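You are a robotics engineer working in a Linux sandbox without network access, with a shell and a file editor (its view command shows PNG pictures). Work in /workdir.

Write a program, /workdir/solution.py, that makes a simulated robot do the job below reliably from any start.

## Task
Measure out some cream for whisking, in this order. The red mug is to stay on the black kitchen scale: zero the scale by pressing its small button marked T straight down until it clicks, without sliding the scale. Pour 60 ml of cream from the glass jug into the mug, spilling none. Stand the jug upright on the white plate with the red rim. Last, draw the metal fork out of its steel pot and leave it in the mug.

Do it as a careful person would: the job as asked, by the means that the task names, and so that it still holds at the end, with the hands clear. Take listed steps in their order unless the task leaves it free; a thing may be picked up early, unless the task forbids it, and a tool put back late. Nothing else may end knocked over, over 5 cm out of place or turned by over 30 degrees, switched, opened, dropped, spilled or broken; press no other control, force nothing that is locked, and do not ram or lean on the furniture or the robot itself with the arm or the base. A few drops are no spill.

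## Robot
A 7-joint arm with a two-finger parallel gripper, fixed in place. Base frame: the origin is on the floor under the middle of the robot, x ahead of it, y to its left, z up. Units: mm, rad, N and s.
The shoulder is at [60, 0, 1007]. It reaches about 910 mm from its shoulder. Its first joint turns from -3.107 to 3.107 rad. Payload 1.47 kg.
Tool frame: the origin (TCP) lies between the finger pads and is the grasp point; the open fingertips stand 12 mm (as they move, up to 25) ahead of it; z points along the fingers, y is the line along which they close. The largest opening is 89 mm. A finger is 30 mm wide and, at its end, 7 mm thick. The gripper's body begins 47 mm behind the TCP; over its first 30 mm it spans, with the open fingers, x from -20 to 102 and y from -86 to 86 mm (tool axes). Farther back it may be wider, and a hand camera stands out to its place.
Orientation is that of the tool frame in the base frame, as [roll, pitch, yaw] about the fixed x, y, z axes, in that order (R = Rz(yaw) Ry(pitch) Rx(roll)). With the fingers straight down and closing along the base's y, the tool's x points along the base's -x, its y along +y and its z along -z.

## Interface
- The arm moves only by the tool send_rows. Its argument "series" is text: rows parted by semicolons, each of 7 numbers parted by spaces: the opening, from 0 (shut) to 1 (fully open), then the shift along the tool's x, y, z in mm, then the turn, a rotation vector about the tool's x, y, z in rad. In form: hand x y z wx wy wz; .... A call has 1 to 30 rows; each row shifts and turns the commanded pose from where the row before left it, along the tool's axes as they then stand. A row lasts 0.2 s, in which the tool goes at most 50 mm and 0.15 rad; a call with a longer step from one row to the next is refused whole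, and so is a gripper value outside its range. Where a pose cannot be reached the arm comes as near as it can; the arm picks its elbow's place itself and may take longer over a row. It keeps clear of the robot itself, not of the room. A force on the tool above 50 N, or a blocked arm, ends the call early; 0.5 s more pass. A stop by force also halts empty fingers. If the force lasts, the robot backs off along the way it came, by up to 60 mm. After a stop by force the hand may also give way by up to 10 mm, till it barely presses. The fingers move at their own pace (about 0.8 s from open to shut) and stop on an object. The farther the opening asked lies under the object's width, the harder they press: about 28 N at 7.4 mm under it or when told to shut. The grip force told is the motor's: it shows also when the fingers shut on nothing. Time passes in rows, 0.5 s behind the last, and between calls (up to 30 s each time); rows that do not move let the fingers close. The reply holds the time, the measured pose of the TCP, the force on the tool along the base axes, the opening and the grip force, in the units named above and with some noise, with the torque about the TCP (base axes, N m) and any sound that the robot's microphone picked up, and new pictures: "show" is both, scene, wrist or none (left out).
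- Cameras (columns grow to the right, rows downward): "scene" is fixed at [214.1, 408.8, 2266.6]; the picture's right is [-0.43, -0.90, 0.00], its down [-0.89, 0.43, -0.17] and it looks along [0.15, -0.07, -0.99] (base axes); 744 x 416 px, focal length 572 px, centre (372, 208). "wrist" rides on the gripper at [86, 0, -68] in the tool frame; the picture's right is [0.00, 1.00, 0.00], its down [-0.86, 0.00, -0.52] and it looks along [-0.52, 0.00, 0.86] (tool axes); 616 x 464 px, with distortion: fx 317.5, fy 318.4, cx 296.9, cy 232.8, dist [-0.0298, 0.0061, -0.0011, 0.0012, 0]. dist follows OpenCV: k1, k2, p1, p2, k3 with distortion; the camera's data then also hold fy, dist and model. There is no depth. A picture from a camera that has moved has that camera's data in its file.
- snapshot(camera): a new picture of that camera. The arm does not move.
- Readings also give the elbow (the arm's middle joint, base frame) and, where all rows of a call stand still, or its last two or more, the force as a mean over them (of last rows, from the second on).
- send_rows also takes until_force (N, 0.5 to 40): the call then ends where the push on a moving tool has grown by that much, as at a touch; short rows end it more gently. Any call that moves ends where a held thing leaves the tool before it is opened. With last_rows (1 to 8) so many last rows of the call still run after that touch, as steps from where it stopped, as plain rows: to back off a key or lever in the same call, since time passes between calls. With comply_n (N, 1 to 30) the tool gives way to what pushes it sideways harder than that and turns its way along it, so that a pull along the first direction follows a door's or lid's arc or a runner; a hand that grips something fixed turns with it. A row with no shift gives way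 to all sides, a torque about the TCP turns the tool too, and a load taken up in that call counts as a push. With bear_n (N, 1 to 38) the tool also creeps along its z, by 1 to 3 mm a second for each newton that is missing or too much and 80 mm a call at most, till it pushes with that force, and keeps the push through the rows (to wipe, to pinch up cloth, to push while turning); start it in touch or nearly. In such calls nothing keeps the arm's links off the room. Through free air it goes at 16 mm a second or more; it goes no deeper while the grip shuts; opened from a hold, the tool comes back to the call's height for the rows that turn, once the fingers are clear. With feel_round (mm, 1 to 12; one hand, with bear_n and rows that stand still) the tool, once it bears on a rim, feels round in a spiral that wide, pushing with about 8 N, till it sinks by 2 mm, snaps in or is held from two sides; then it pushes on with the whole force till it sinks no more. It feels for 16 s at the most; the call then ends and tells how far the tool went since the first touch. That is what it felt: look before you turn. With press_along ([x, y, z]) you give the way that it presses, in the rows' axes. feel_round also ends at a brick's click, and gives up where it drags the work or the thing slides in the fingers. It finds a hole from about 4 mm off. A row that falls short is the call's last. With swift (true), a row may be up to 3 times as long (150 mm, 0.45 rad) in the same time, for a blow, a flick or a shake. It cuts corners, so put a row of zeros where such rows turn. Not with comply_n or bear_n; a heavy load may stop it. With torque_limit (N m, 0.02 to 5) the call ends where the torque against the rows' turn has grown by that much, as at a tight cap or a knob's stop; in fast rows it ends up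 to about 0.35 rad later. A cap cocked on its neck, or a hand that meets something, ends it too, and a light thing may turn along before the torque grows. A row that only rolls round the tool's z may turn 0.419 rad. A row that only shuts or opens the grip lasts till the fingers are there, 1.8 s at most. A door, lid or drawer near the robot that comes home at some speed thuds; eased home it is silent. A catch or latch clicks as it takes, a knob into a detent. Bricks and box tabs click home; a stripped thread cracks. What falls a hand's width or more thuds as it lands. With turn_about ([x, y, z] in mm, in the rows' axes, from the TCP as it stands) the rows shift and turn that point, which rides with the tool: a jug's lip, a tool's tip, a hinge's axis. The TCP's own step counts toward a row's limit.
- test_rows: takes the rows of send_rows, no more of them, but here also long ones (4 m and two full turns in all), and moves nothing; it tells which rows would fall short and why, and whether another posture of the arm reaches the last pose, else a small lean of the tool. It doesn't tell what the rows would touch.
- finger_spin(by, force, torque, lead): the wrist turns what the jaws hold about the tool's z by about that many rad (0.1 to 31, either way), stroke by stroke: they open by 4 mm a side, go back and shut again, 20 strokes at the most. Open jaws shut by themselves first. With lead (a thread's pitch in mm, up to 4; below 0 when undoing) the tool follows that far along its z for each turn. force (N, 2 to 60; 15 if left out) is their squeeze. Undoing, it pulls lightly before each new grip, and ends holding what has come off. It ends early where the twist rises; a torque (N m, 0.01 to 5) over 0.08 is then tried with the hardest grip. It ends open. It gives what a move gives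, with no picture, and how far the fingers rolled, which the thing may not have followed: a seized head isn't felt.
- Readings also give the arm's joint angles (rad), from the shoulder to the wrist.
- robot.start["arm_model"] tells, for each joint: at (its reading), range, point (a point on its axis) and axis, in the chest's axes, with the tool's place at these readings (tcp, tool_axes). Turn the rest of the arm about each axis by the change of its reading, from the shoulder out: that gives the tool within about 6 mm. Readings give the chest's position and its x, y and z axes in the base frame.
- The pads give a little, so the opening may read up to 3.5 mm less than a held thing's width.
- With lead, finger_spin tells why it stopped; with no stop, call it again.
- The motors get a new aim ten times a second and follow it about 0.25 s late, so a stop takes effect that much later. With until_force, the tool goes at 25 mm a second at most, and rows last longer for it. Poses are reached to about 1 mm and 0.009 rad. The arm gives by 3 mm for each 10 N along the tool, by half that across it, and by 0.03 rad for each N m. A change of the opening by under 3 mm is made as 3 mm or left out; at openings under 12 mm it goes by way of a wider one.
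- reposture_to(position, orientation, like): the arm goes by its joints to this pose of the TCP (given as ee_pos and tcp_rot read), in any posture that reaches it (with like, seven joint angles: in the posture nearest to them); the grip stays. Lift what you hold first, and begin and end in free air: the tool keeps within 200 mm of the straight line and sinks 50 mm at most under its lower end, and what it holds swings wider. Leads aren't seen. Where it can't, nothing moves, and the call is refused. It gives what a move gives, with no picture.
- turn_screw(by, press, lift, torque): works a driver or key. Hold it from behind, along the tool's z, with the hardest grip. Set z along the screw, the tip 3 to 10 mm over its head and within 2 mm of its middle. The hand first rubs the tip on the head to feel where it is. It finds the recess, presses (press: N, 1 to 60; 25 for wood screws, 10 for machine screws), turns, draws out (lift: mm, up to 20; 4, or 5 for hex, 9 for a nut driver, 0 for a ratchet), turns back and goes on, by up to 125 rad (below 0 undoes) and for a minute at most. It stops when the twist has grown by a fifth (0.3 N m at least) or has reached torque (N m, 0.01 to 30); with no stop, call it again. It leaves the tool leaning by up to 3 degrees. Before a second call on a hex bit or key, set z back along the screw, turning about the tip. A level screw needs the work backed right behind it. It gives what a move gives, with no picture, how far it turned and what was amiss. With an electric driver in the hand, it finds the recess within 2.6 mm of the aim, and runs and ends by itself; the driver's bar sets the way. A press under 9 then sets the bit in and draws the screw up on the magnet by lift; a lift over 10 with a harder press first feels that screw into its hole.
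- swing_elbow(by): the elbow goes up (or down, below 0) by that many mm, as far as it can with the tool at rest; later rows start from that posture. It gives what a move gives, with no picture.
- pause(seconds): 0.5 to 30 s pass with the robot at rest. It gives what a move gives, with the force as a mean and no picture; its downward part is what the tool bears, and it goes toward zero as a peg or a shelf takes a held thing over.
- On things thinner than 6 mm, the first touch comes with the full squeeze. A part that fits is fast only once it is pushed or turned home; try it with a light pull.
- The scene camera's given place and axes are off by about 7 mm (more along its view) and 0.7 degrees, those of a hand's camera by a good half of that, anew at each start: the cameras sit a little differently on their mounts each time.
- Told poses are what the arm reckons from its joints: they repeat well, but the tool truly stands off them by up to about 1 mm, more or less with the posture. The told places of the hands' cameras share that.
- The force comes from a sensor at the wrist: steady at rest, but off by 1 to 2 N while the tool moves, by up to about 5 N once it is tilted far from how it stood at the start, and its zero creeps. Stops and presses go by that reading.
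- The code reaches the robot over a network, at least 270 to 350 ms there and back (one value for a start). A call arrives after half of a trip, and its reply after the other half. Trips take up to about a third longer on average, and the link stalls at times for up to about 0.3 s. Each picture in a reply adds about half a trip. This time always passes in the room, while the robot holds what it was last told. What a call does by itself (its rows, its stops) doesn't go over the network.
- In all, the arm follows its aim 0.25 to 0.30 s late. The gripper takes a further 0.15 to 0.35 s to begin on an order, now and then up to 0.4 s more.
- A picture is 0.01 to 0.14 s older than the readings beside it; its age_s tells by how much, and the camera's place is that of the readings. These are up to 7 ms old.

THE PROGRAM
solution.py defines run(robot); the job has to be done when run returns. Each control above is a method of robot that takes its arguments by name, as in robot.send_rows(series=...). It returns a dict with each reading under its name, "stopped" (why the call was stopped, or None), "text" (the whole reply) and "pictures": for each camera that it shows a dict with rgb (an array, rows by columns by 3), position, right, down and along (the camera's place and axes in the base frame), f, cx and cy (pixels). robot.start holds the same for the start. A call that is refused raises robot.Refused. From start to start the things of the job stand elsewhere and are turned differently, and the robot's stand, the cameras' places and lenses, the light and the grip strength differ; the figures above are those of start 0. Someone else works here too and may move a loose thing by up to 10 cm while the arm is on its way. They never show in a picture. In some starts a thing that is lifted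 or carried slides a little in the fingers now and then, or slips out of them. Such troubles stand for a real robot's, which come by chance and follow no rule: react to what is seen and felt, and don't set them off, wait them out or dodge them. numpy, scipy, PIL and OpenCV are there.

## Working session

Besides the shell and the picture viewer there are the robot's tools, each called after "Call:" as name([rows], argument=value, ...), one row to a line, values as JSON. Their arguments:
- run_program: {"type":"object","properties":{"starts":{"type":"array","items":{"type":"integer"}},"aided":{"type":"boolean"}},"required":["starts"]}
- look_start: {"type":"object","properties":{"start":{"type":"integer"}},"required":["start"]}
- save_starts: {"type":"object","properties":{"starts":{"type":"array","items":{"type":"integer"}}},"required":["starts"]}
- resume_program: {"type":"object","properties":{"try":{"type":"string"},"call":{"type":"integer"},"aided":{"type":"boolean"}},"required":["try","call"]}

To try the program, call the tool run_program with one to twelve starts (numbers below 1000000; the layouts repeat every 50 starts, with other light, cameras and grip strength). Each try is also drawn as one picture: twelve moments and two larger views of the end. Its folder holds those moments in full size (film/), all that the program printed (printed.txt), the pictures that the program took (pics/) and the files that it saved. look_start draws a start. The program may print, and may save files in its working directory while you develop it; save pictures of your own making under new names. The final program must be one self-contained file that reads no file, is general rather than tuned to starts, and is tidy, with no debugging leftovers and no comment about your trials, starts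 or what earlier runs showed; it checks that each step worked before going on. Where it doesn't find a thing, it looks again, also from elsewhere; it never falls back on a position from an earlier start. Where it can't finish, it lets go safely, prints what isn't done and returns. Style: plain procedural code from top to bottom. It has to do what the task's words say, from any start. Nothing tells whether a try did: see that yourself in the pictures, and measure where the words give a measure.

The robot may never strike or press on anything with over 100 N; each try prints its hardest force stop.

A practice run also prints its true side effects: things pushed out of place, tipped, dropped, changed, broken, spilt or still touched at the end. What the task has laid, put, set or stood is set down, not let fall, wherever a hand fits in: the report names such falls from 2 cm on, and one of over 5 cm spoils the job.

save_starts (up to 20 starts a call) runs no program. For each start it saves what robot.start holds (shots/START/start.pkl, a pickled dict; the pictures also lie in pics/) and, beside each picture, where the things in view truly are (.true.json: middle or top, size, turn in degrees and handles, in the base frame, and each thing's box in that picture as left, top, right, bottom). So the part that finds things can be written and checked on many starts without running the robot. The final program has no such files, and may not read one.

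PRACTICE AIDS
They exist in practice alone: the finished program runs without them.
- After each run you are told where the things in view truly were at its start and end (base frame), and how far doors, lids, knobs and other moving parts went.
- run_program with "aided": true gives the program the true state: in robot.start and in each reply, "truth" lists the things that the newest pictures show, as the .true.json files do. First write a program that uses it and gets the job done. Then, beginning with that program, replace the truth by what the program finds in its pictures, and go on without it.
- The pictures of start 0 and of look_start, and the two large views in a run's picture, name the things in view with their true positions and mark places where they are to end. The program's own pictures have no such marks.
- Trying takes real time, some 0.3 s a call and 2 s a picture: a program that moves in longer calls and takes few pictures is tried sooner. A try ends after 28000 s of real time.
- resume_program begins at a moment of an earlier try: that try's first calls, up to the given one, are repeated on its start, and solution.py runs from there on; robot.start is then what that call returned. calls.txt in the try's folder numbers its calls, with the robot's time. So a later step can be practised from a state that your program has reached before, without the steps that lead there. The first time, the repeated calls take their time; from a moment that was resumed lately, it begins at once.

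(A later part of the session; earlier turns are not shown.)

```bash
cd /workdir && wc -l sol.py && cat sol.py | sed -n 1,420p
```

```text
1076 sol.py
"""Zero the scale, pour 60 ml of cream into the mug, stand the jug on the plate, put the fork in the mug.

Things are found by fitting their outlines to the edges in the hand camera's pictures, and the
cream is measured by reading the scale's display. Lengths are in mm, angles in rad.
A place is a pair (point on the counter, heading); a pose is a pair (point, axes).
"""
import cv2
import numpy as np
from scipy.spatial.transform import Rotation

DEG = np.pi / 180
UP = np.array([0.0, 0.0, 1.0])
OPEN = 89.0
SHOULDER = np.array([60.0, 0.0, 1007.0])

WANTED = 60.0                               # grams; cream weighs 1 g per ml
GRAMS_PER_DEGREE = 12.0                     # what one more degree of tilt lets out of the jug

# The scale's axes: x to the right along its display, y away from it, z up from the counter.
DISPLAY = np.array([0.0, -85.4, 18.3])
BUTTON = np.array([54.5, -86.0, 21.0])
MUG_TOP = 110.0
PLATE_WELL = 8.0

# The jug's axes: z up from the middle of its foot, x away from its handle.
JUG_RADIUS, JUG_TOP, JUG_FOOT = 46.0, 130.0, 39.0
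HANDLE_GRIP = np.array([-73.0, 0.0, 98.5])  # here the fingertips bear on the wall, so the jug cannot swing
GRASP_TILT = 55 * DEG
CARRY_TILT = 20 * DEG                       # leaning forward eases the jug's twist on the pads
POUR_HEADING = 32 * DEG                     # from the scale's x axis
POUR_ROLL = 30 * DEG                        # pouring a little over the side leaves the display in view

FORK_LENGTH = 195.0
POT_TOP = 150.0
POT = 40.0, 7.0, 152.0                      # a vessel, as the fork feels it: its bore's radius, floor and top
MUG = 35.0, 25.0, 112.0

DIGIT_PITCH = 11.12
DIGITS = """
..++#+... ...+++... ..++#++.. ..++#+... ....+++.. .+++++++. ...++++.. ++++++++. ..+++++.. ..++#+...
.+#####.. ..####... .+#####+. .######+. ....###.. .######+. .+#####+. +#######. .######+. .######..
.##+.+#+. .##+##... +##+.+##. +##..+##. ...+###.. .##...... .##+.+##. .....+##. +##..+##. +##..+##.
+##...##. .+.+##... .++...##. .+...+##. ..+#+##.. .##...... .##...... .....##+. +##...##. +#+...##.
+##...##. ...+##... .....+##. .....+#+. ..##.##.. .##+##+.. +#+.++... ....+#+.. .##+.+#+. +#+...##.
+#+...##. ...+##... ....+##+. ...###+.. .+#..##.. +#######. +######+. ....##... ..####+.. +##..+##.
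+#+...##. ...+##... ...+##+.. ...+###+. +#+..##.. .++..+##. +##+.+##. ...+#+... .##++##+. .#######.
+##...##. ...+##... ..+##+... .....+##. ##+++##+. ......##+ +##...##+ ...##.... +##...##. ..+++.##.
.##...##. ...+##... .+##..... +++...##. ######### .+....##+ +##...##. ..+##.... +#+...##+ ......##.
.##+.+#+. ...+##... +##+..... +##..+##. .....##+. +##..+##. .##+.+##. ..+#+.... +##...##. .##..##+.
.+#####.. .#######+ +#######. .######+. .....##.. .######+. .+#####+. ..##+.... .######+. .+#####..
...+++... .+++++++. ++++++++. ..+++++.. .....++.. ..++++... ...++++.. ..+++.... ..++#++.. ..++++...
"""

now = {}        # the arm's latest readings, the hand camera's mount, and how the jug sits in the grip


class Trouble(Exception):
    """A step did not come out as it should."""


def require(condition, complaint):
    if not condition:
        raise Trouble(complaint)


# ---------------------------------------------------------------- geometry

def yaw(angle):
    return Rotation.from_rotvec(np.multiply.outer(angle, UP)).as_matrix()


def pitch(angle):
    return Rotation.from_rotvec(np.multiply.outer(angle, [0.0, 1.0, 0.0])).as_matrix()


def wrap(angle):
    return (angle + np.pi) % (2 * np.pi) - np.pi


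def unit(vector):
    return vector / np.linalg.norm(vector, axis=-1, keepdims=True)


def bearing(point, origin=SHOULDER):
    return np.arctan2(point[1] - origin[1], point[0] - origin[0])


def beside(place, offset):
    return place[0] + yaw(place[1]) @ offset


def within(place, point):
    return (point - place[0]) @ yaw(place[1])


def hand(heading, tilt):
    """Tool axes with the fingers swung up from straight down by tilt, the camera in front."""
    return yaw(heading) @ pitch(-tilt) @ np.diag([1.0, -1.0, -1.0])


def chain(corners, pieces):
    """An outline through these corners, as short segments. Its brighter side is on the left."""
    corners = np.array(corners, float)
    points = np.linspace(corners[:-1], corners[1:], pieces + 1, axis=1)
    return np.stack([points[:, :-1], points[:, 1:]], 2).reshape(-1, 2, 3)


def ring(radius, height, pieces=48):
    return chain(yaw(np.linspace(0, 2 * np.pi, pieces + 1)) @ [radius / np.cos(np.pi / pieces), 0, height], 1)


def oblong(middle, x, y, pieces):
    return chain([[-x, -y, 0], [x, -y, 0], [x, y, 0], [-x, y, 0], [-x, -y, 0]], pieces) + middle


def put(outline, points, axes=None):
    """The outline at one pose or at many."""
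    if axes is not None:
        outline = outline @ np.swapaxes(axes, -1, -2)[..., None, :, :]
    return outline + points[..., None, None, :]


def level(xy):
    return np.concatenate([xy[..., :2], 0 * xy[..., :1]], -1)


def grid(place, xs, ys, step):
    x, y = np.meshgrid(np.arange(*xs, step), np.arange(*ys, step))
    return np.column_stack([x.ravel(), y.ravel(), 0 * x.ravel()]) @ yaw(place[1]).T + place[0]


def peaks(points, marks, count, apart):
    found = []
    for k in np.argsort(-marks):
        if len(found) < count and all(np.linalg.norm(points[k] - other) > apart for other in found):
            found.append(points[k])
    return found


# ---------------------------------------------------------------- pictures and outline fitting

def camera(picture, shift=(0, 0, 0)):
    axes = np.column_stack([picture["right"], picture["down"], picture["along"]])
    return {"rgb": np.float32(picture["rgb"]), "at": picture["position"] + axes @ shift, "axes": axes,
            "focal": np.array([picture["f"], picture.get("fy", picture["f"])]),
            "centre": np.array([picture["cx"], picture["cy"]]),
            "dist": np.zeros(5) if picture.get("dist") is None else np.array(picture["dist"])}


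def project(pic, points):
    local = np.float32((points - pic["at"]) @ pic["axes"])
    depth = np.maximum(local[..., 2], 1)
    x, y = np.clip(local[..., 0] / depth, -2, 2), np.clip(local[..., 1] / depth, -2, 2)
    k1, k2, p1, p2, _ = np.float32(pic["dist"])
    r2 = x * x + y * y
    gain = 1 + r2 * (k1 + r2 * k2) + 2 * (p1 * y + p2 * x)
    return np.stack([x * gain + p2 * r2, y * gain + p1 * r2], -1) * pic["focal"] + pic["centre"]


def probe(image, pixels):
    values = cv2.remap(image, np.float32(pixels).reshape(-1, pixels.shape[-2], 2), None, cv2.INTER_LINEAR)
    return values.reshape(pixels.shape[:-1] + image.shape[2:])


def smooth(image, pixels):
    return cv2.GaussianBlur(image, (0, 0), pixels)


def edges(channel, faint, blur=0.8, either_way=False):
    """The directions of a channel's edges; those under `faint` levels a pixel count for little."""
    channel = smooth(channel, 0.7)
    slope = (cv2.Sobel(channel, -1, 1, 0) + 1j * cv2.Sobel(channel, -1, 0, 1)) / 8
    power = 2 if either_way else 1
    slope = (slope / np.hypot(abs(slope), faint)) ** power
    return smooth(np.float32(np.dstack([slope.real, slope.imag])), blur), power


def support(pic, field, outline):
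    """How well each segment of the outline lies on an edge, from -1 to 1."""
    directions, power = field
    ends = project(pic, outline)
    along = ends[..., 1, :] - ends[..., 0, :]
    normal = along[..., 1] - 1j * along[..., 0]
    normal = (normal / (abs(normal) + 1e-9)) ** power
    found = probe(directions, (ends[..., 0, :] + ends[..., 1, :]) / 2)
    return found[..., 0] * normal.real + found[..., 1] * normal.imag


def search(mark, slack, first=1200, rounds=10):
    """The offsets, about within the slack, that get the best mark, and that mark."""
    chance = np.random.default_rng(0)
    tries = chance.uniform(-1, 1, (first, len(slack))) * slack
    tries[0] = 0
    marks = mark(tries)
    for _ in range(rounds):
        keep = np.argsort(-marks)[:20]
        best = tries[keep]
        more = best[chance.integers(0, 8, 150)] + chance.normal(size=(150, 20)) @ (best - best.mean(0)) / 6
        tries, marks = np.vstack([best, more]), np.concatenate([marks[keep], mark(more)])
    return tries[np.argmax(marks)], marks.max()


def slide(pic, field, outline, guess, slack):
    """Where on the counter, near the guess, the outline fits best, and how well."""
    shift, mark = search(lambda x: support(pic, field, put(outline, guess + level(x))).mean(-1), [slack, slack],
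                         first=int(200 + slack ** 2))
    return guess + level(shift), mark


def redness(pic):
    red, green = pic["rgb"][..., 0], pic["rgb"][..., 1]
    return 200 * (red - green) / (red + green + 20)


def glass_edges(pic):
    return edges(pic["rgb"][..., 2], 2, either_way=True)


# ---------------------------------------------------------------- the arm

def tool():
    return np.array(now["ee_pos"], float), Rotation.from_euler("xyz", now["tcp_rot"]).as_matrix()


def steer(robot, way, opening, mm=45, rad=0.13, rest=0, start=None, **options):
    """Send the tool through the poses of the way, in rows of at most mm and rad. True unless stopped."""
    point, axes = start or tool()
    rows = []
    for next_point, next_axes in way:
        shift, turn = next_point - point, Rotation.from_matrix(axes.T @ next_axes).as_rotvec()
        count = int(max(np.linalg.norm(shift) / mm, np.linalg.norm(turn) / rad)) + 1
        for k in range(count):
            rows.append([*shift @ axes @ Rotation.from_rotvec(turn * k / count).as_matrix() / count, *turn / count])
        point, axes = next_point, next_axes
    rows += [[0] * 6] * rest
    for k in range(0, len(rows), 30):
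        series = "; ".join("%.3f %.2f %.2f %.2f %.5f %.5f %.5f" % (opening / OPEN, *row) for row in rows[k:k + 30])
        now["heard"] = None
        now.update(robot.send_rows(series=series, **options))
        if now["stopped"]:
            return False
    return True


def move(robot, way, opening, **options):
    """Steer through free air, and make sure of arriving."""
    require(steer(robot, way, opening, **options), "the hand was stopped on its way")
    point, axes = tool()
    astray = Rotation.from_matrix(axes.T @ way[-1][1]).magnitude()
    require(np.linalg.norm(point - way[-1][0]) < 12 and astray < 0.08, "a pose is out of reach")


def fingers_to(robot, opening):
    steer(robot, [], opening, rest=4)
    return now["gripper_width"]


def in_reach(point, axes):
    return np.linalg.norm(point - 290 * axes[:, 2] - SHOULDER) < 690


def viewpoint(eye, heading, ahead=0.0):
    """The tool's pose that has the camera at the eye, looking down or by an angle ahead."""
    axes = hand(heading, 31 * DEG + ahead)
    return eye - axes @ now["camera_at"], axes


def straighten_arm(robot, pose):
    """Go to a pose near by with the elbow up and the wrist unwound, which leaves the joints most room."""
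    try:
        now.update(robot.reposture_to(position=pose[0].tolist(),
                                      orientation=Rotation.from_matrix(pose[1]).as_euler("xyz").tolist(),
                                      like=[float(bearing(pose[0])), -0.55, 0, 1.95, 0, 1.1, 0]))
    except robot.Refused:
        move(robot, [pose], now["gripper_width"])


def look(robot):
    """A picture from the hand camera, with the tool's pose at that moment."""
    picture = robot.snapshot(camera="wrist")["pictures"]["wrist"]
    pic = camera(picture, now["camera_shift"])
    axes = Rotation.from_matrix(pic["axes"] @ now["camera_axes"].T).as_matrix()
    pic["tool"] = picture["position"] - axes @ now["camera_at"], axes
    return pic


def look_from(robot, eye, heading, ahead=0.0, opening=OPEN):
    move(robot, [viewpoint(eye, heading, ahead)], opening)
    return look(robot)


def overview(robot, place, offset, ahead=0.0):
    """Rise clear of everything and look at the counter from this offset to the place."""
    pose = viewpoint(beside(place, offset), place[1] + 90 * DEG, ahead)
    point, axes = tool()
    clear = min(pose[0][2], place[0][2] + 280)
    if point[2] < clear - 10:
        steer(robot, [(np.array([point[0], point[1], clear]), axes)], now["gripper_width"])
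    straighten_arm(robot, pose)
    if now["gripper_width"] < OPEN - 3:
        fingers_to(robot, OPEN)
    return look(robot)


def calibrate_camera(robot):
    """The open fingers' outline shows how far the camera sits off its given place."""
    pic = look(robot)
    y = now["gripper_width"] / 2
    finger = np.vstack([chain([[15, y + 3, 11.7], [15, y + 6, 11.7]], 2),
                        chain([[-10, y, 11.2], [10, y, 11.2]], 6),
                        chain([[-14.2, y, -12], [-14.2, y, 6]], 6),
                        chain([[15, y + 7.6, 10], [15, y + 7.6, 0]], 4),
                        chain([[15, y + 8.8, -7], [15, y + 8.8, -22]], 6)])
    both = put(np.vstack([finger, finger[:, ::-1] * [1, -1, 1]]), *pic["tool"])
    field = edges(pic["rgb"][..., 1], 12)
    shift, mark = search(lambda x: support(pic, field, put(both, -x @ pic["axes"].T)).mean(-1), [8, 8, 13], 6000, 14)
    require(mark > 0.35, "the fingers do not show clearly enough to place the camera")
    now["camera_shift"] = now["camera_shift"] + shift


# ---------------------------------------------------------------- the scale and the mug

def display_outline():
    return oblong(DISPLAY, 30.3, 12.3, 6)


def fit_scale(pic, guess, slack):
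    """Fit display and body; slack holds mm sideways, the share of the distance, and the turn."""
    field = edges(pic["rgb"][..., 1], 20)
    outline = np.vstack([display_outline(), oblong([0, 0, 17], 84.5, 109.3, 6)[:, ::-1]])
    display = beside(guess, DISPLAY)

    def poses(x):
        axes = yaw(guess[1] + x[..., 3])
        return display + level(x) + (display - pic["at"]) * x[..., 2:3] - axes @ DISPLAY, axes

    x, mark = search(lambda x: support(pic, field, put(outline, *poses(x))).mean(-1), [slack[0], *slack], rounds=14)
    return (poses(x)[0], guess[1] + x[3]), mark


def spot_scale(pic):
    """The scale's place, found by its display, a light oblong on black, or None."""
    green = smooth(pic["rgb"][..., 1], 0.6)
    guesses = []
    for threshold in (110, 80, 140, 55):
        for contour in cv2.findContours(np.uint8(green > threshold), cv2.RETR_LIST, cv2.CHAIN_APPROX_SIMPLE)[0]:
            if cv2.contourArea(contour) < 80:
                continue
            flat = cv2.undistortPoints(np.float32((contour - pic["centre"]) / pic["focal"]), np.eye(3), pic["dist"])
            rays = np.insert(flat[:, 0], 2, 1, axis=1) @ pic["axes"].T
            if rays[:, 2].max() > -0.2:
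                continue
            cast = np.float32(1000 * rays[:, :2] / -rays[:, 2:])
            middle, (length, width), angle = cv2.minAreaRect(cast)
            if length < width:
                length, width, angle = width, length, angle + 90
            if not 1.8 * width < length < 3.3 * width or cv2.contourArea(cast) < 0.6 * length * width:
                continue
            display = pic["at"] + np.array([*middle, -1000]) * 60 / length
            for heading in (angle * DEG, angle * DEG + np.pi):
                guess = display - yaw(heading) @ DISPLAY, heading
                body = project(pic, put(oblong([0, 0, 18], 72, 80, 5), guess[0], yaw(heading))[:, 0])
                known = any(np.linalg.norm(level(guess[0] - other[0])) < 40 for other in guesses)
                if 0 < np.median(probe(green, body)) < threshold and not known:
                    guesses.append(guess)
    fits = [fit_scale(pic, guess, [3, 0.08, 4 * DEG]) for guess in guesses[:24]]
    scale, mark = max(fits, key=lambda fit: fit[1], default=(None, 0))
    return scale if mark > 0.5 else None


def read_display(pic, scale):
    """The grams that the display shows, or None if no clear number is seen there."""
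    green = np.ascontiguousarray(pic["rgb"][..., 1])
    axes = yaw(scale[1])
    at, mark = slide(pic, edges(green, 30), display_outline() @ axes.T, scale[0], 10)
    if mark < 0.5:
        return None
    rows = [line.split() for line in DIGITS.strip().splitlines()]
    glyphs = [np.float32([["#+.".index(dot) for dot in row[digit]] for row in rows]) for digit in range(10)]
    glyphs = [smooth(cv2.resize(glyph, None, fx=3, fy=3), 1.0) for glyph in glyphs]
    x, y = np.meshgrid(np.arange(-16, 17), np.arange(20.5, -21, -1))
    cell = np.dstack([x, y, 0 * x]) * DIGIT_PITCH / 27 + DISPLAY + [0, 2.1, 0]
    for count in (3, 2, 1):
        number = ""
        for k in range(count):
            middle = (k - (count - 1) / 2 - 0.8) * DIGIT_PITCH
            patch = probe(green, project(pic, (cell + [middle, 0, 0]) @ axes.T + at))
            marks = [cv2.matchTemplate(patch, glyph, cv2.TM_CCOEFF_NORMED).max() for glyph in glyphs]
            if max(marks) > 0.75:
                number += str(np.argmax(marks))
        if len(number) == count:
            return int(number)
    return None


def find_scale(robot):
    """Find the scale roughly, in the first pictures or by looking round, and calibrate the camera over it."""
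    scale = None
    for picture in robot.start["pictures"].values():
        scale = scale or spot_scale(camera(picture))
    point, axes = tool()
    heading = bearing(scale[0] if scale else point)
    lookout = SHOULDER + yaw(heading) @ [380, 0, 270]
    steer(robot, [(lookout, axes)], OPEN)
    for pan in (0, -45, 45, -90, 90):
        if scale is None:
            straighten_arm(robot, (lookout, hand(heading + pan * DEG, 40 * DEG)))
            scale = spot_scale(look(robot))
    require(scale, "the scale is not to be seen")
    for sideways in (0, 40, -40):
        overview(robot, scale, [sideways, -20, 500], 6 * DEG)
        try:
            calibrate_camera(robot)
            return scale
        except Trouble:
            continue
    raise Trouble("the hand camera could not be calibrated")


def find_mug(pic, guess):
```

```bash
cd /workdir && cat -n sol.py | sed -n 420,760p
```

```text
   420	def find_mug(pic, guess):
   421	    """The point of the counter under the middle of the mug's red rim, or None."""
   422	    mug, mark = slide(pic, edges(-redness(pic), 6, 1.2), ring(37, MUG_TOP), guess, 60)
   423	    return mug if mark > 0.4 else None
   424	
   425	
   426	def survey_scale(robot, scale):
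   427	    """Measure the scale and the mug from close by, wherever they stand now; the hand ends over the display."""
   428	    for offset in ([0, -20, 500], [-100, -60, 480], [100, -60, 480]):
   429	        rough = spot_scale(overview(robot, scale, offset, 6 * DEG))
   430	        if rough is None:
   431	            continue
   432	        pic = look_from(robot, beside(rough, [0, -40, 360]), rough[1] + 90 * DEG)
   433	        scale, mark = fit_scale(pic, rough, [6, 0.04, 2 * DEG])
   434	        mug = find_mug(pic, scale[0])
   435	        if mark > 0.5 and mug is not None:
   436	            return scale, mug, pic
   437	    raise Trouble("the scale with the mug on it is not to be seen")
   438	
   439	
   440	def find_button(pic, scale):
   441	    """The top of the button that is marked T, or None."""
   442	    letter = chain([[-1, 2.6, 0], [-1, -4.7, 0], [1, -4.7, 0], [1, 2.6, 0], [4, 2.6, 0], [4, 4.7, 0],
   443	                    [-4, 4.7, 0], [-4, 2.6, 0], [-1, 2.6, 0]], 2)
   444	    button, mark = slide(pic, edges(pic["rgb"][..., 1], 10), letter @ yaw(scale[1]).T, beside(scale, BUTTON), 12)
   445	    return button if mark > 0.2 else None
   446	
   447	
   448	def zero_scale(robot, scale):
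   449	    """Press the T button with the shut fingertips till it clicks, and see that the display shows 0."""
   450	    scale, mug, pic = survey_scale(robot, scale)
   451	    button = find_button(pic, scale)
   452	    require(button is not None, "the T button is not to be seen")
   453	    down = hand(scale[1], 0)
   454	    move(robot, [(button + 150 * UP, hand(scale[1] + 45 * DEG, 10 * DEG)), (button + 120 * UP, down)], 0)
   455	    move(robot, [(button + 60 * UP, down)], 0, mm=25)
   456	    button = find_button(look(robot), scale)
   457	    require(button is not None, "the T button has moved")
   458	    move(robot, [(button + 33 * UP, down)], 0, mm=15, rest=1)
   459	    steer(robot, [(button + 14 * UP, down)], 0, mm=1.5, until_force=5)
   460	    clicked = "click" in str(now["heard"])
   461	    move(robot, [(button + 190 * UP, down)], 0)
   462	    pic = look_from(robot, beside(scale, [0, -60, 320]), scale[1] + 90 * DEG)
   463	    require(clicked, "the T button did not click")
   464	    require(read_display(pic, scale) == 0, "the display does not show 0")
   465	    return scale
   466	
   467	
   468	# ---------------------------------------------------------------- the plate
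   469	
   470	def find_plate(pic, guess, slack):
   471	    """The middle of the red-rimmed white plate within the slack of the guess, or None."""
   472	    red = smooth(redness(pic), 1.0)
   473	    spokes = ring(1, 0, 32)[:, 0]
   474	
   475	    def mark(points):
   476	        inside, *band = [probe(red, project(pic, points[:, None] + spokes * radius + 24 * UP))
   477	                         for radius in (80, 90, 92.5, 95)]
   478	        return (np.clip(np.max(band, 0) - inside, 0, 25) / 25 * np.clip(2 - abs(inside) / 12, 0, 1)).mean(-1)
   479	
   480	    points = grid((guess, 0), (-slack, slack), (-slack, slack), 5.0)
   481	    best = points[np.argmax(mark(points))]
   482	    field = edges(-red, 3, 2.5)
   483	    plate, fit = slide(pic, field, ring(90, 24), best, 8)
   484	    return plate if fit > 0.15 else None
   485	
   486	
   487	def survey_plate(robot, scale):
   488	    for offset in ([100, -60, 500], [0, -100, 520], [-100, -60, 500]):
   489	        plate = find_plate(overview(robot, scale, offset), beside(scale, [2 * offset[0], 0, 0]), 260)
   490	        if plate is not None:
   491	            return plate
   492	    raise Trouble("the plate is not to be seen")
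   493	
   494	
   495	# ---------------------------------------------------------------- the jug
   496	
   497	def rim_outline():
   498	    return np.vstack([ring(JUG_RADIUS - 1.3, JUG_TOP), ring(JUG_RADIUS + 1.3, JUG_TOP)])
   499	
   500	
   501	def spot_jug(pic, scale):
   502	    """The likeliest spots for the jug: a pale round patch of cream under a ring of glass."""
   503	    red, blue = smooth(pic["rgb"][..., 0], 1.2), smooth(pic["rgb"][..., 2], 1.2)
   504	    pale = np.minimum(2 * blue - red, blue)
   505	    points = grid(scale, (-340, 340), (-220, 220), 4.0)
   506	    cream = np.vstack([ring(26, 60, 8), ring(12, 60, 4), ring(20, 30, 4)])
   507	    inner = np.sort(probe(pale, project(pic, points[:, None] + cream[:, 0])))[:, 2]
   508	    outer = np.sort(probe(pale, project(pic, points[:, None] + ring(68, 40, 16)[:, 0])))[:, 10]
   509	    contrast = (inner - outer) / np.percentile(blue, 90)
   510	    keep = np.argsort(-contrast)[:1500]
   511	    points, field = points[keep], edges(pale, 3, 1.5)
   512	    surface = np.max([np.sort(support(pic, field, put(ring(39, height, 24), points)))[:, :16].mean(-1)
   513	                      for height in (45, 55, 65, 75)], 0)
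   514	    rim = support(pic, glass_edges(pic), put(ring(JUG_RADIUS, JUG_TOP, 32), points)).mean(-1)
   515	    return peaks(points, 3 * np.minimum(contrast[keep], 0.2) + surface + rim, 2, 60)
   516	
   517	
   518	def fit_handle(pics, foot, headings):
   519	    """The heading at which the handle's two outlines show best in these pictures, and how well."""
   520	    spine = chain([[-50, 0, 115.5], [-57, 0, 116], [-66, 0, 113], [-74, 0, 104], [-79, 0, 87], [-77, 0, 68],
   521	                   [-72, 0, 54], [-63, 0, 43]], 3)
   522	    spine = put(spine, foot, yaw(headings))
   523	    marks = 0
   524	    for pic in pics:
   525	        side = np.cross(spine[..., 1, :] - spine[..., 0, :], spine[..., 0, :] - pic["at"])[..., None, :]
   526	        side *= 5.5 / np.linalg.norm(side, axis=-1, keepdims=True)
   527	        marks = marks + support(pic, glass_edges(pic), np.concatenate([spine + side, spine - side], 1)).mean(-1)
   528	    return headings[np.argmax(marks)], marks.max() / len(pics)
   529	
   530	
   531	def find_jug(robot, scale):
   532	    """The jug's place: its rim is measured from straight above, its handle from three sides."""
   533	    away = scale[1] + 90 * DEG
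   534	    for offset in ([-180, -50, 500], [0, -90, 520], [-120, 40, 480], [120, -50, 500]):
   535	        for spot in spot_jug(overview(robot, scale, offset), scale):
   536	            top = look_from(robot, spot + 340 * UP, away)
   537	            foot, mark = slide(top, glass_edges(top), rim_outline(), spot, 40)
   538	            white = probe(top["rgb"][..., 1].copy(), project(top, foot + ring(15, 60, 8)[:, 0]))
   539	            if mark < 0.42 or np.median(white) < np.median(top["rgb"][..., 1]) * 0.8:
   540	                continue
   541	            inward = yaw(bearing(scale[0], foot))[:, 0]
   542	            pics = [top, look_from(robot, foot - 80 * yaw(scale[1])[:, 0] + 340 * UP, away),
   543	                    look_from(robot, foot + 100 * inward + 340 * UP, away)]
   544	            heading, mark = fit_handle(pics, foot, np.arange(-180, 180) * DEG)
   545	            if mark > 0.16:
   546	                return foot, heading
   547	    raise Trouble("the jug is not to be seen")
   548	
   549	
   550	def plan_turn(jug, goal):
   551	    """Tool poses that pinch the rim away from the handle and take the jug as near to the goal as the arm can."""
   552	    for tilt in np.arange(0, 35, 5) * DEG:
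   553	        for turn in wrap(goal[1] - jug[1]) * np.array([1, 0.5, 0.25]):
   554	            for heading in bearing(jug[0]) - turn / 2 + np.array([0, 20, -20, 40, -40, 60, -60]) * DEG:
   555	                for side in (1, -1):
   556	                    way = [(jug[0] + (goal[0] - jug[0]) * k + yaw(heading + turn * k) @ [0, side * 45.5, JUG_TOP + 5],
   557	                            hand(heading + turn * k, tilt)) for k in np.linspace(0, 1, int(abs(turn) / 0.1) + 4)]
   558	                    off_handle = np.cos(heading + side * 90 * DEG - jug[1]) > -0.5
   559	                    if off_handle and all(in_reach(point + 45 * UP, axes) for point, axes in way):
   560	                        return way, (goal[0], jug[1] + turn)
   561	    raise Trouble("the jug is out of reach")
   562	
   563	
   564	def turn_jug(robot, jug, goal):
   565	    """Turn and draw the jug on the counter by its rim; gives its new place."""
   566	    way, reached = plan_turn(jug, goal)
   567	    point, axes = way[0]
   568	    move(robot, [(point + 85 * UP, axes), (point + 45 * UP, axes)], 30)
   569	    pic = look(robot)
   570	    foot, mark = slide(pic, glass_edges(pic), rim_outline(), jug[0], 8)
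   571	    require(mark > 0.25 and np.linalg.norm(foot - jug[0]) < 7, "the jug has moved")
   572	    move(robot, [way[0]], 30, mm=10, until_force=6)
   573	    require(2 < fingers_to(robot, 0) < 12, "the fingers missed the jug's rim")
   574	    move(robot, way[1:], 0, mm=12)
   575	    fingers_to(robot, 30)
   576	    point, axes = tool()
   577	    move(robot, [(point + 50 * UP, axes)], 30, mm=25)
   578	    return reached
   579	
   580	
   581	def holding(foot, axes, back=0.0):
   582	    """The tool's pose that gives the jug this pose, as it now sits in the grip."""
   583	    frame = axes @ pitch(-now["slip"][3])
   584	    tool_axes = frame @ hand(0, GRASP_TILT)
   585	    return foot + axes @ HANDLE_GRIP - frame @ now["slip"][:3] - back * tool_axes[:, 2], tool_axes
   586	
   587	
   588	def held(tool_pose, slip):
   589	    """The jug's pose in a tool at this pose, for one slip (a shift and a swing) or for many."""
   590	    frame = tool_pose[1] @ hand(0, GRASP_TILT).T
   591	    axes = frame @ pitch(slip[..., 3])
   592	    return tool_pose[0] + slip[..., :3] @ frame.T - axes @ HANDLE_GRIP, axes
   593	
   594	
   595	def carry_tilt():
   596	    """A jug that has swung in the grip is left to hang so."""
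   597	    return CARRY_TILT + max(now["slip"][3], 0)
   598	
   599	
   600	def carrying(place, tilt, height):
   601	    """The tool's pose with the jug over the place, tipped about the front edge of its foot."""
   602	    axes = yaw(place[1]) @ pitch(tilt)
   603	    return holding(beside(place, [JUG_FOOT, 0, height]) - axes @ [JUG_FOOT, 0, 0], axes)
   604	
   605	
   606	def track_jug(pic):
   607	    """See by its rim how the jug sits in the grip; False if the rim does not show."""
   608	    require(now["gripper_width"] > 6, "the jug has left the grip")
   609	    field, rim = glass_edges(pic), rim_outline()
   610	    for guess, slack, tries in ((now["slip"], [4, 2, 4, 6 * DEG], 1500),
   611	                                ([0, 0, -14, 20 * DEG], [12, 5, 26, 35 * DEG], 30000)):
   612	        change, mark = search(lambda x: support(pic, field, put(rim, *held(pic["tool"], guess + x))).mean(-1),
   613	                              slack, tries)
   614	        if mark > 0.36:
   615	            now["slip"] = guess + change
   616	            return True
   617	    return False
   618	
   619	
   620	def check_grip(pic):
   621	    require(track_jug(pic), "the jug's rim is not to be seen in the grip")
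   622	    require(now["slip"][2] > -7 and now["slip"][3] < 9 * DEG, "the jug has slid in the fingers")
   623	
   624	
   625	def face_handle(robot, jug, back, height):
   626	    """Look at the jug from behind its handle and measure its place anew."""
   627	    now["slip"] = np.zeros(4)
   628	    move(robot, [holding(jug[0] + height * UP, yaw(jug[1]), back)], 40, mm=30)
   629	    pic = look(robot)
   630	    foot, mark = slide(pic, glass_edges(pic), rim_outline(), jug[0], 20)
   631	    heading, handle_mark = fit_handle([pic], foot, jug[1] + np.arange(-25, 26) * DEG)
   632	    require(mark > 0.33 and handle_mark > 0.2, "the jug is not where it should be")
   633	    return foot, heading
   634	
   635	
   636	def lift_jug(robot, jug):
   637	    """Take the jug by its handle, with the fingertips right up to its wall, and lift it a little."""
   638	    jug = face_handle(robot, jug, 60, 35)
   639	    jug = face_handle(robot, jug, 42, 0)
   640	    jug = beside(jug, [2, 0, 0]), jug[1]
   641	    move(robot, [carrying(jug, 0, 0)], 40, mm=10, until_force=6)
   642	    require(8 < fingers_to(robot, 0) < 16, "the fingers missed the jug's handle")
   643	    check_grip(look(robot))
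   644	    now["jug_from"] = jug
   645	    move(robot, [carrying(jug, CARRY_TILT / 2, 3), carrying(jug, CARRY_TILT, 30)], 0, mm=12, rad=0.06)
   646	    check_grip(look(robot))
   647	
   648	
   649	def take_jug(robot, scale):
   650	    """Find the jug, bring its handle round to the hand if need be, and lift it."""
   651	    jug = find_jug(robot, scale)
   652	    for _ in range(4):
   653	        x, y, _ = within(scale, jug[0])
   654	        goal = beside(scale, [np.clip(x, -205, 205), -35 if abs(x) > 135 else y, 0]), \
   655	            scale[1] + POUR_HEADING + POUR_ROLL
   656	        if abs(wrap(goal[1] - jug[1])) < 25 * DEG and -55 < within(goal, jug[0])[0] and y > -90:
   657	            straighten_arm(robot, viewpoint(jug[0] + 340 * UP, scale[1] + 90 * DEG))
   658	            lift_jug(robot, jug)
   659	            return
   660	        jug = turn_jug(robot, jug, goal)
   661	        top = overview(robot, (jug[0], scale[1]), [0, 0, 340])
   662	        foot, mark = slide(top, glass_edges(top), rim_outline(), jug[0], 25)
   663	        require(mark > 0.42, "the jug did not follow the hand")
   664	        jug = foot, fit_handle([top], foot, jug[1] + np.arange(-25, 26) * DEG)[0]
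   665	    raise Trouble("the jug's handle does not come round")
   666	
   667	
   668	def carry_to(robot, place):
   669	    """Carry the jug to just above a place; a long way goes higher than the mug."""
   670	    point, axes = tool()
   671	    way = [carrying(place, carry_tilt(), 35)]
   672	    if np.linalg.norm(level(way[0][0] - point)) > 110:
   673	        over = carrying(place, carry_tilt(), MUG_TOP + 28)
   674	        way = [(np.array([point[0], point[1], max(point[2], over[0][2])]), axes), over] + way
   675	    move(robot, way, 0, mm=18, rad=0.06)
   676	
   677	
   678	def set_jug_down(robot, ground):
   679	    """Lower the jug onto the front edge of its foot, rock it upright, let go and draw the hand back."""
   680	    def toe():
   681	        foot, axes = held(tool(), now["slip"])
   682	        return foot + JUG_FOOT * axes[:, 0], axes
   683	
   684	    for _ in range(3):
   685	        point, axes = tool()
   686	        steer(robot, [(point - (toe()[0][2] - ground + 12) * UP, axes)], 0, mm=2.5, until_force=3.5)
   687	        track_jug(look(robot))
   688	        if toe()[0][2] < ground + 8:
   689	            break
   690	    edge, axes = toe()
   691	    heading = np.arctan2(axes[1, 0], axes[0, 0])
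   692	    place = beside((edge, heading), [-JUG_FOOT, 0, 0]), heading
   693	    steer(robot, [carrying(place, tilt, 1) for tilt in np.linspace(np.arcsin(-axes[2, 0]), 0, 5)], 0, mm=8, rad=0.06)
   694	    steer(robot, [carrying(place, 0, -10)], 0, mm=2, until_force=3.5)
   695	    fingers_to(robot, 40)
   696	    now["jug_from"] = None
   697	    point, axes = tool()
   698	    steer(robot, [(point - 45 * axes[:, 2], axes)], 40, mm=15)
   699	
   700	
   701	def pouring(scale, mug, tilt, before=15.0):
   702	    """The tool's pose with the jug's lip that far before the mug's middle and its wall clear of the mug's rim."""
   703	    heading = scale[1] + POUR_HEADING
   704	    tilt = max(tilt, carry_tilt())
   705	    height = 10 + np.clip(41 - before, 0, None) * np.tan(92.6 * DEG - max(tilt, 32 * DEG)) + 0.5 * (before - 15)
   706	    tipped = yaw(heading) @ pitch(tilt)
   707	    lip = beside((mug, heading), [-before, 0, MUG_TOP + height])
   708	    return holding(lip - tipped @ [JUG_RADIUS, 0, JUG_TOP], tipped @ yaw(POUR_ROLL))
   709	
   710	
   711	def weigh(robot, scale):
   712	    for _ in range(3):
   713	        pic = look(robot)
   714	        grams = read_display(pic, scale)
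   715	        if grams is not None:
   716	            return grams, pic
   717	    raise Trouble("the display cannot be read")
   718	
   719	
   720	def dose(robot, scale, mug, tilt, grams):
   721	    """Tilt on in ever finer steps till the display is about to show what is wanted; gives the last tilt."""
   722	    begun, gain, aim, slip = grams, 0, pouring(scale, mug, tilt), now["slip"]
   723	    while grams + 0.8 * gain < WANTED - 0.3:
   724	        degrees = (WANTED - grams - 2.5 * gain) / GRAMS_PER_DEGREE
   725	        if grams == begun:
   726	            tilt += np.clip(0.5 * degrees, 0.15, 1.5) * DEG
   727	        else:
   728	            tilt += np.clip(0.3 * degrees, 0.12 if gain < 2 else 0, 0.6) * DEG
   729	            now["first_tilt"] = tilt - 4 * DEG
   730	        require(tilt < 95 * DEG, "the jug is empty")
   731	        start, aim = aim, pouring(scale, mug, tilt)
   732	        move(robot, [aim], 0, mm=10, rad=0.03, start=start)
   733	        shown, pic = weigh(robot, scale)
   734	        require(-8 < shown - grams < 45, "the display jumps")
   735	        gain, grams = max(shown - grams, 0), shown
   736	        if grams + 0.8 * gain < WANTED - 0.3:
   737	            check_grip(pic)
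   738	            now["slip"] = slip      # following the small changes would jolt the stream
   739	    return tilt
   740	
   741	
   742	def pour_cream(robot, scale, mug):
   743	    """Pour from the lifted jug, and top up till the display at rest shows what is wanted; gives the grams."""
   744	    point, axes = pouring(scale, mug, CARRY_TILT, 80)
   745	    move(robot, [(point + 70 * UP, axes)], 0, mm=20, rad=0.06)
   746	    grams, pic = weigh(robot, scale)
   747	    if grams >= WANTED - 1:
   748	        return grams
   749	    check_grip(pic)
   750	    seen = find_mug(pic, mug)
   751	    require(seen is not None and np.linalg.norm(seen - mug) < 8, "the mug has moved")
   752	    tilt = now["first_tilt"]
   753	    try:
   754	        move(robot, [pouring(scale, mug, 30 * DEG, 35), pouring(scale, mug, tilt - 9 * DEG)], 0, mm=10, rad=0.05)
   755	        for _ in range(4):
   756	            move(robot, [pouring(scale, mug, tilt)], 0, mm=8, rad=0.02)
   757	            tilt = dose(robot, scale, mug, tilt, grams)
   758	            move(robot, [pouring(scale, mug, tilt - 9 * DEG)], 0, mm=15, rad=0.08, rest=4)
   759	            grams = weigh(robot, scale)[0]
   760	            if grams >= WANTED - 1:
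```

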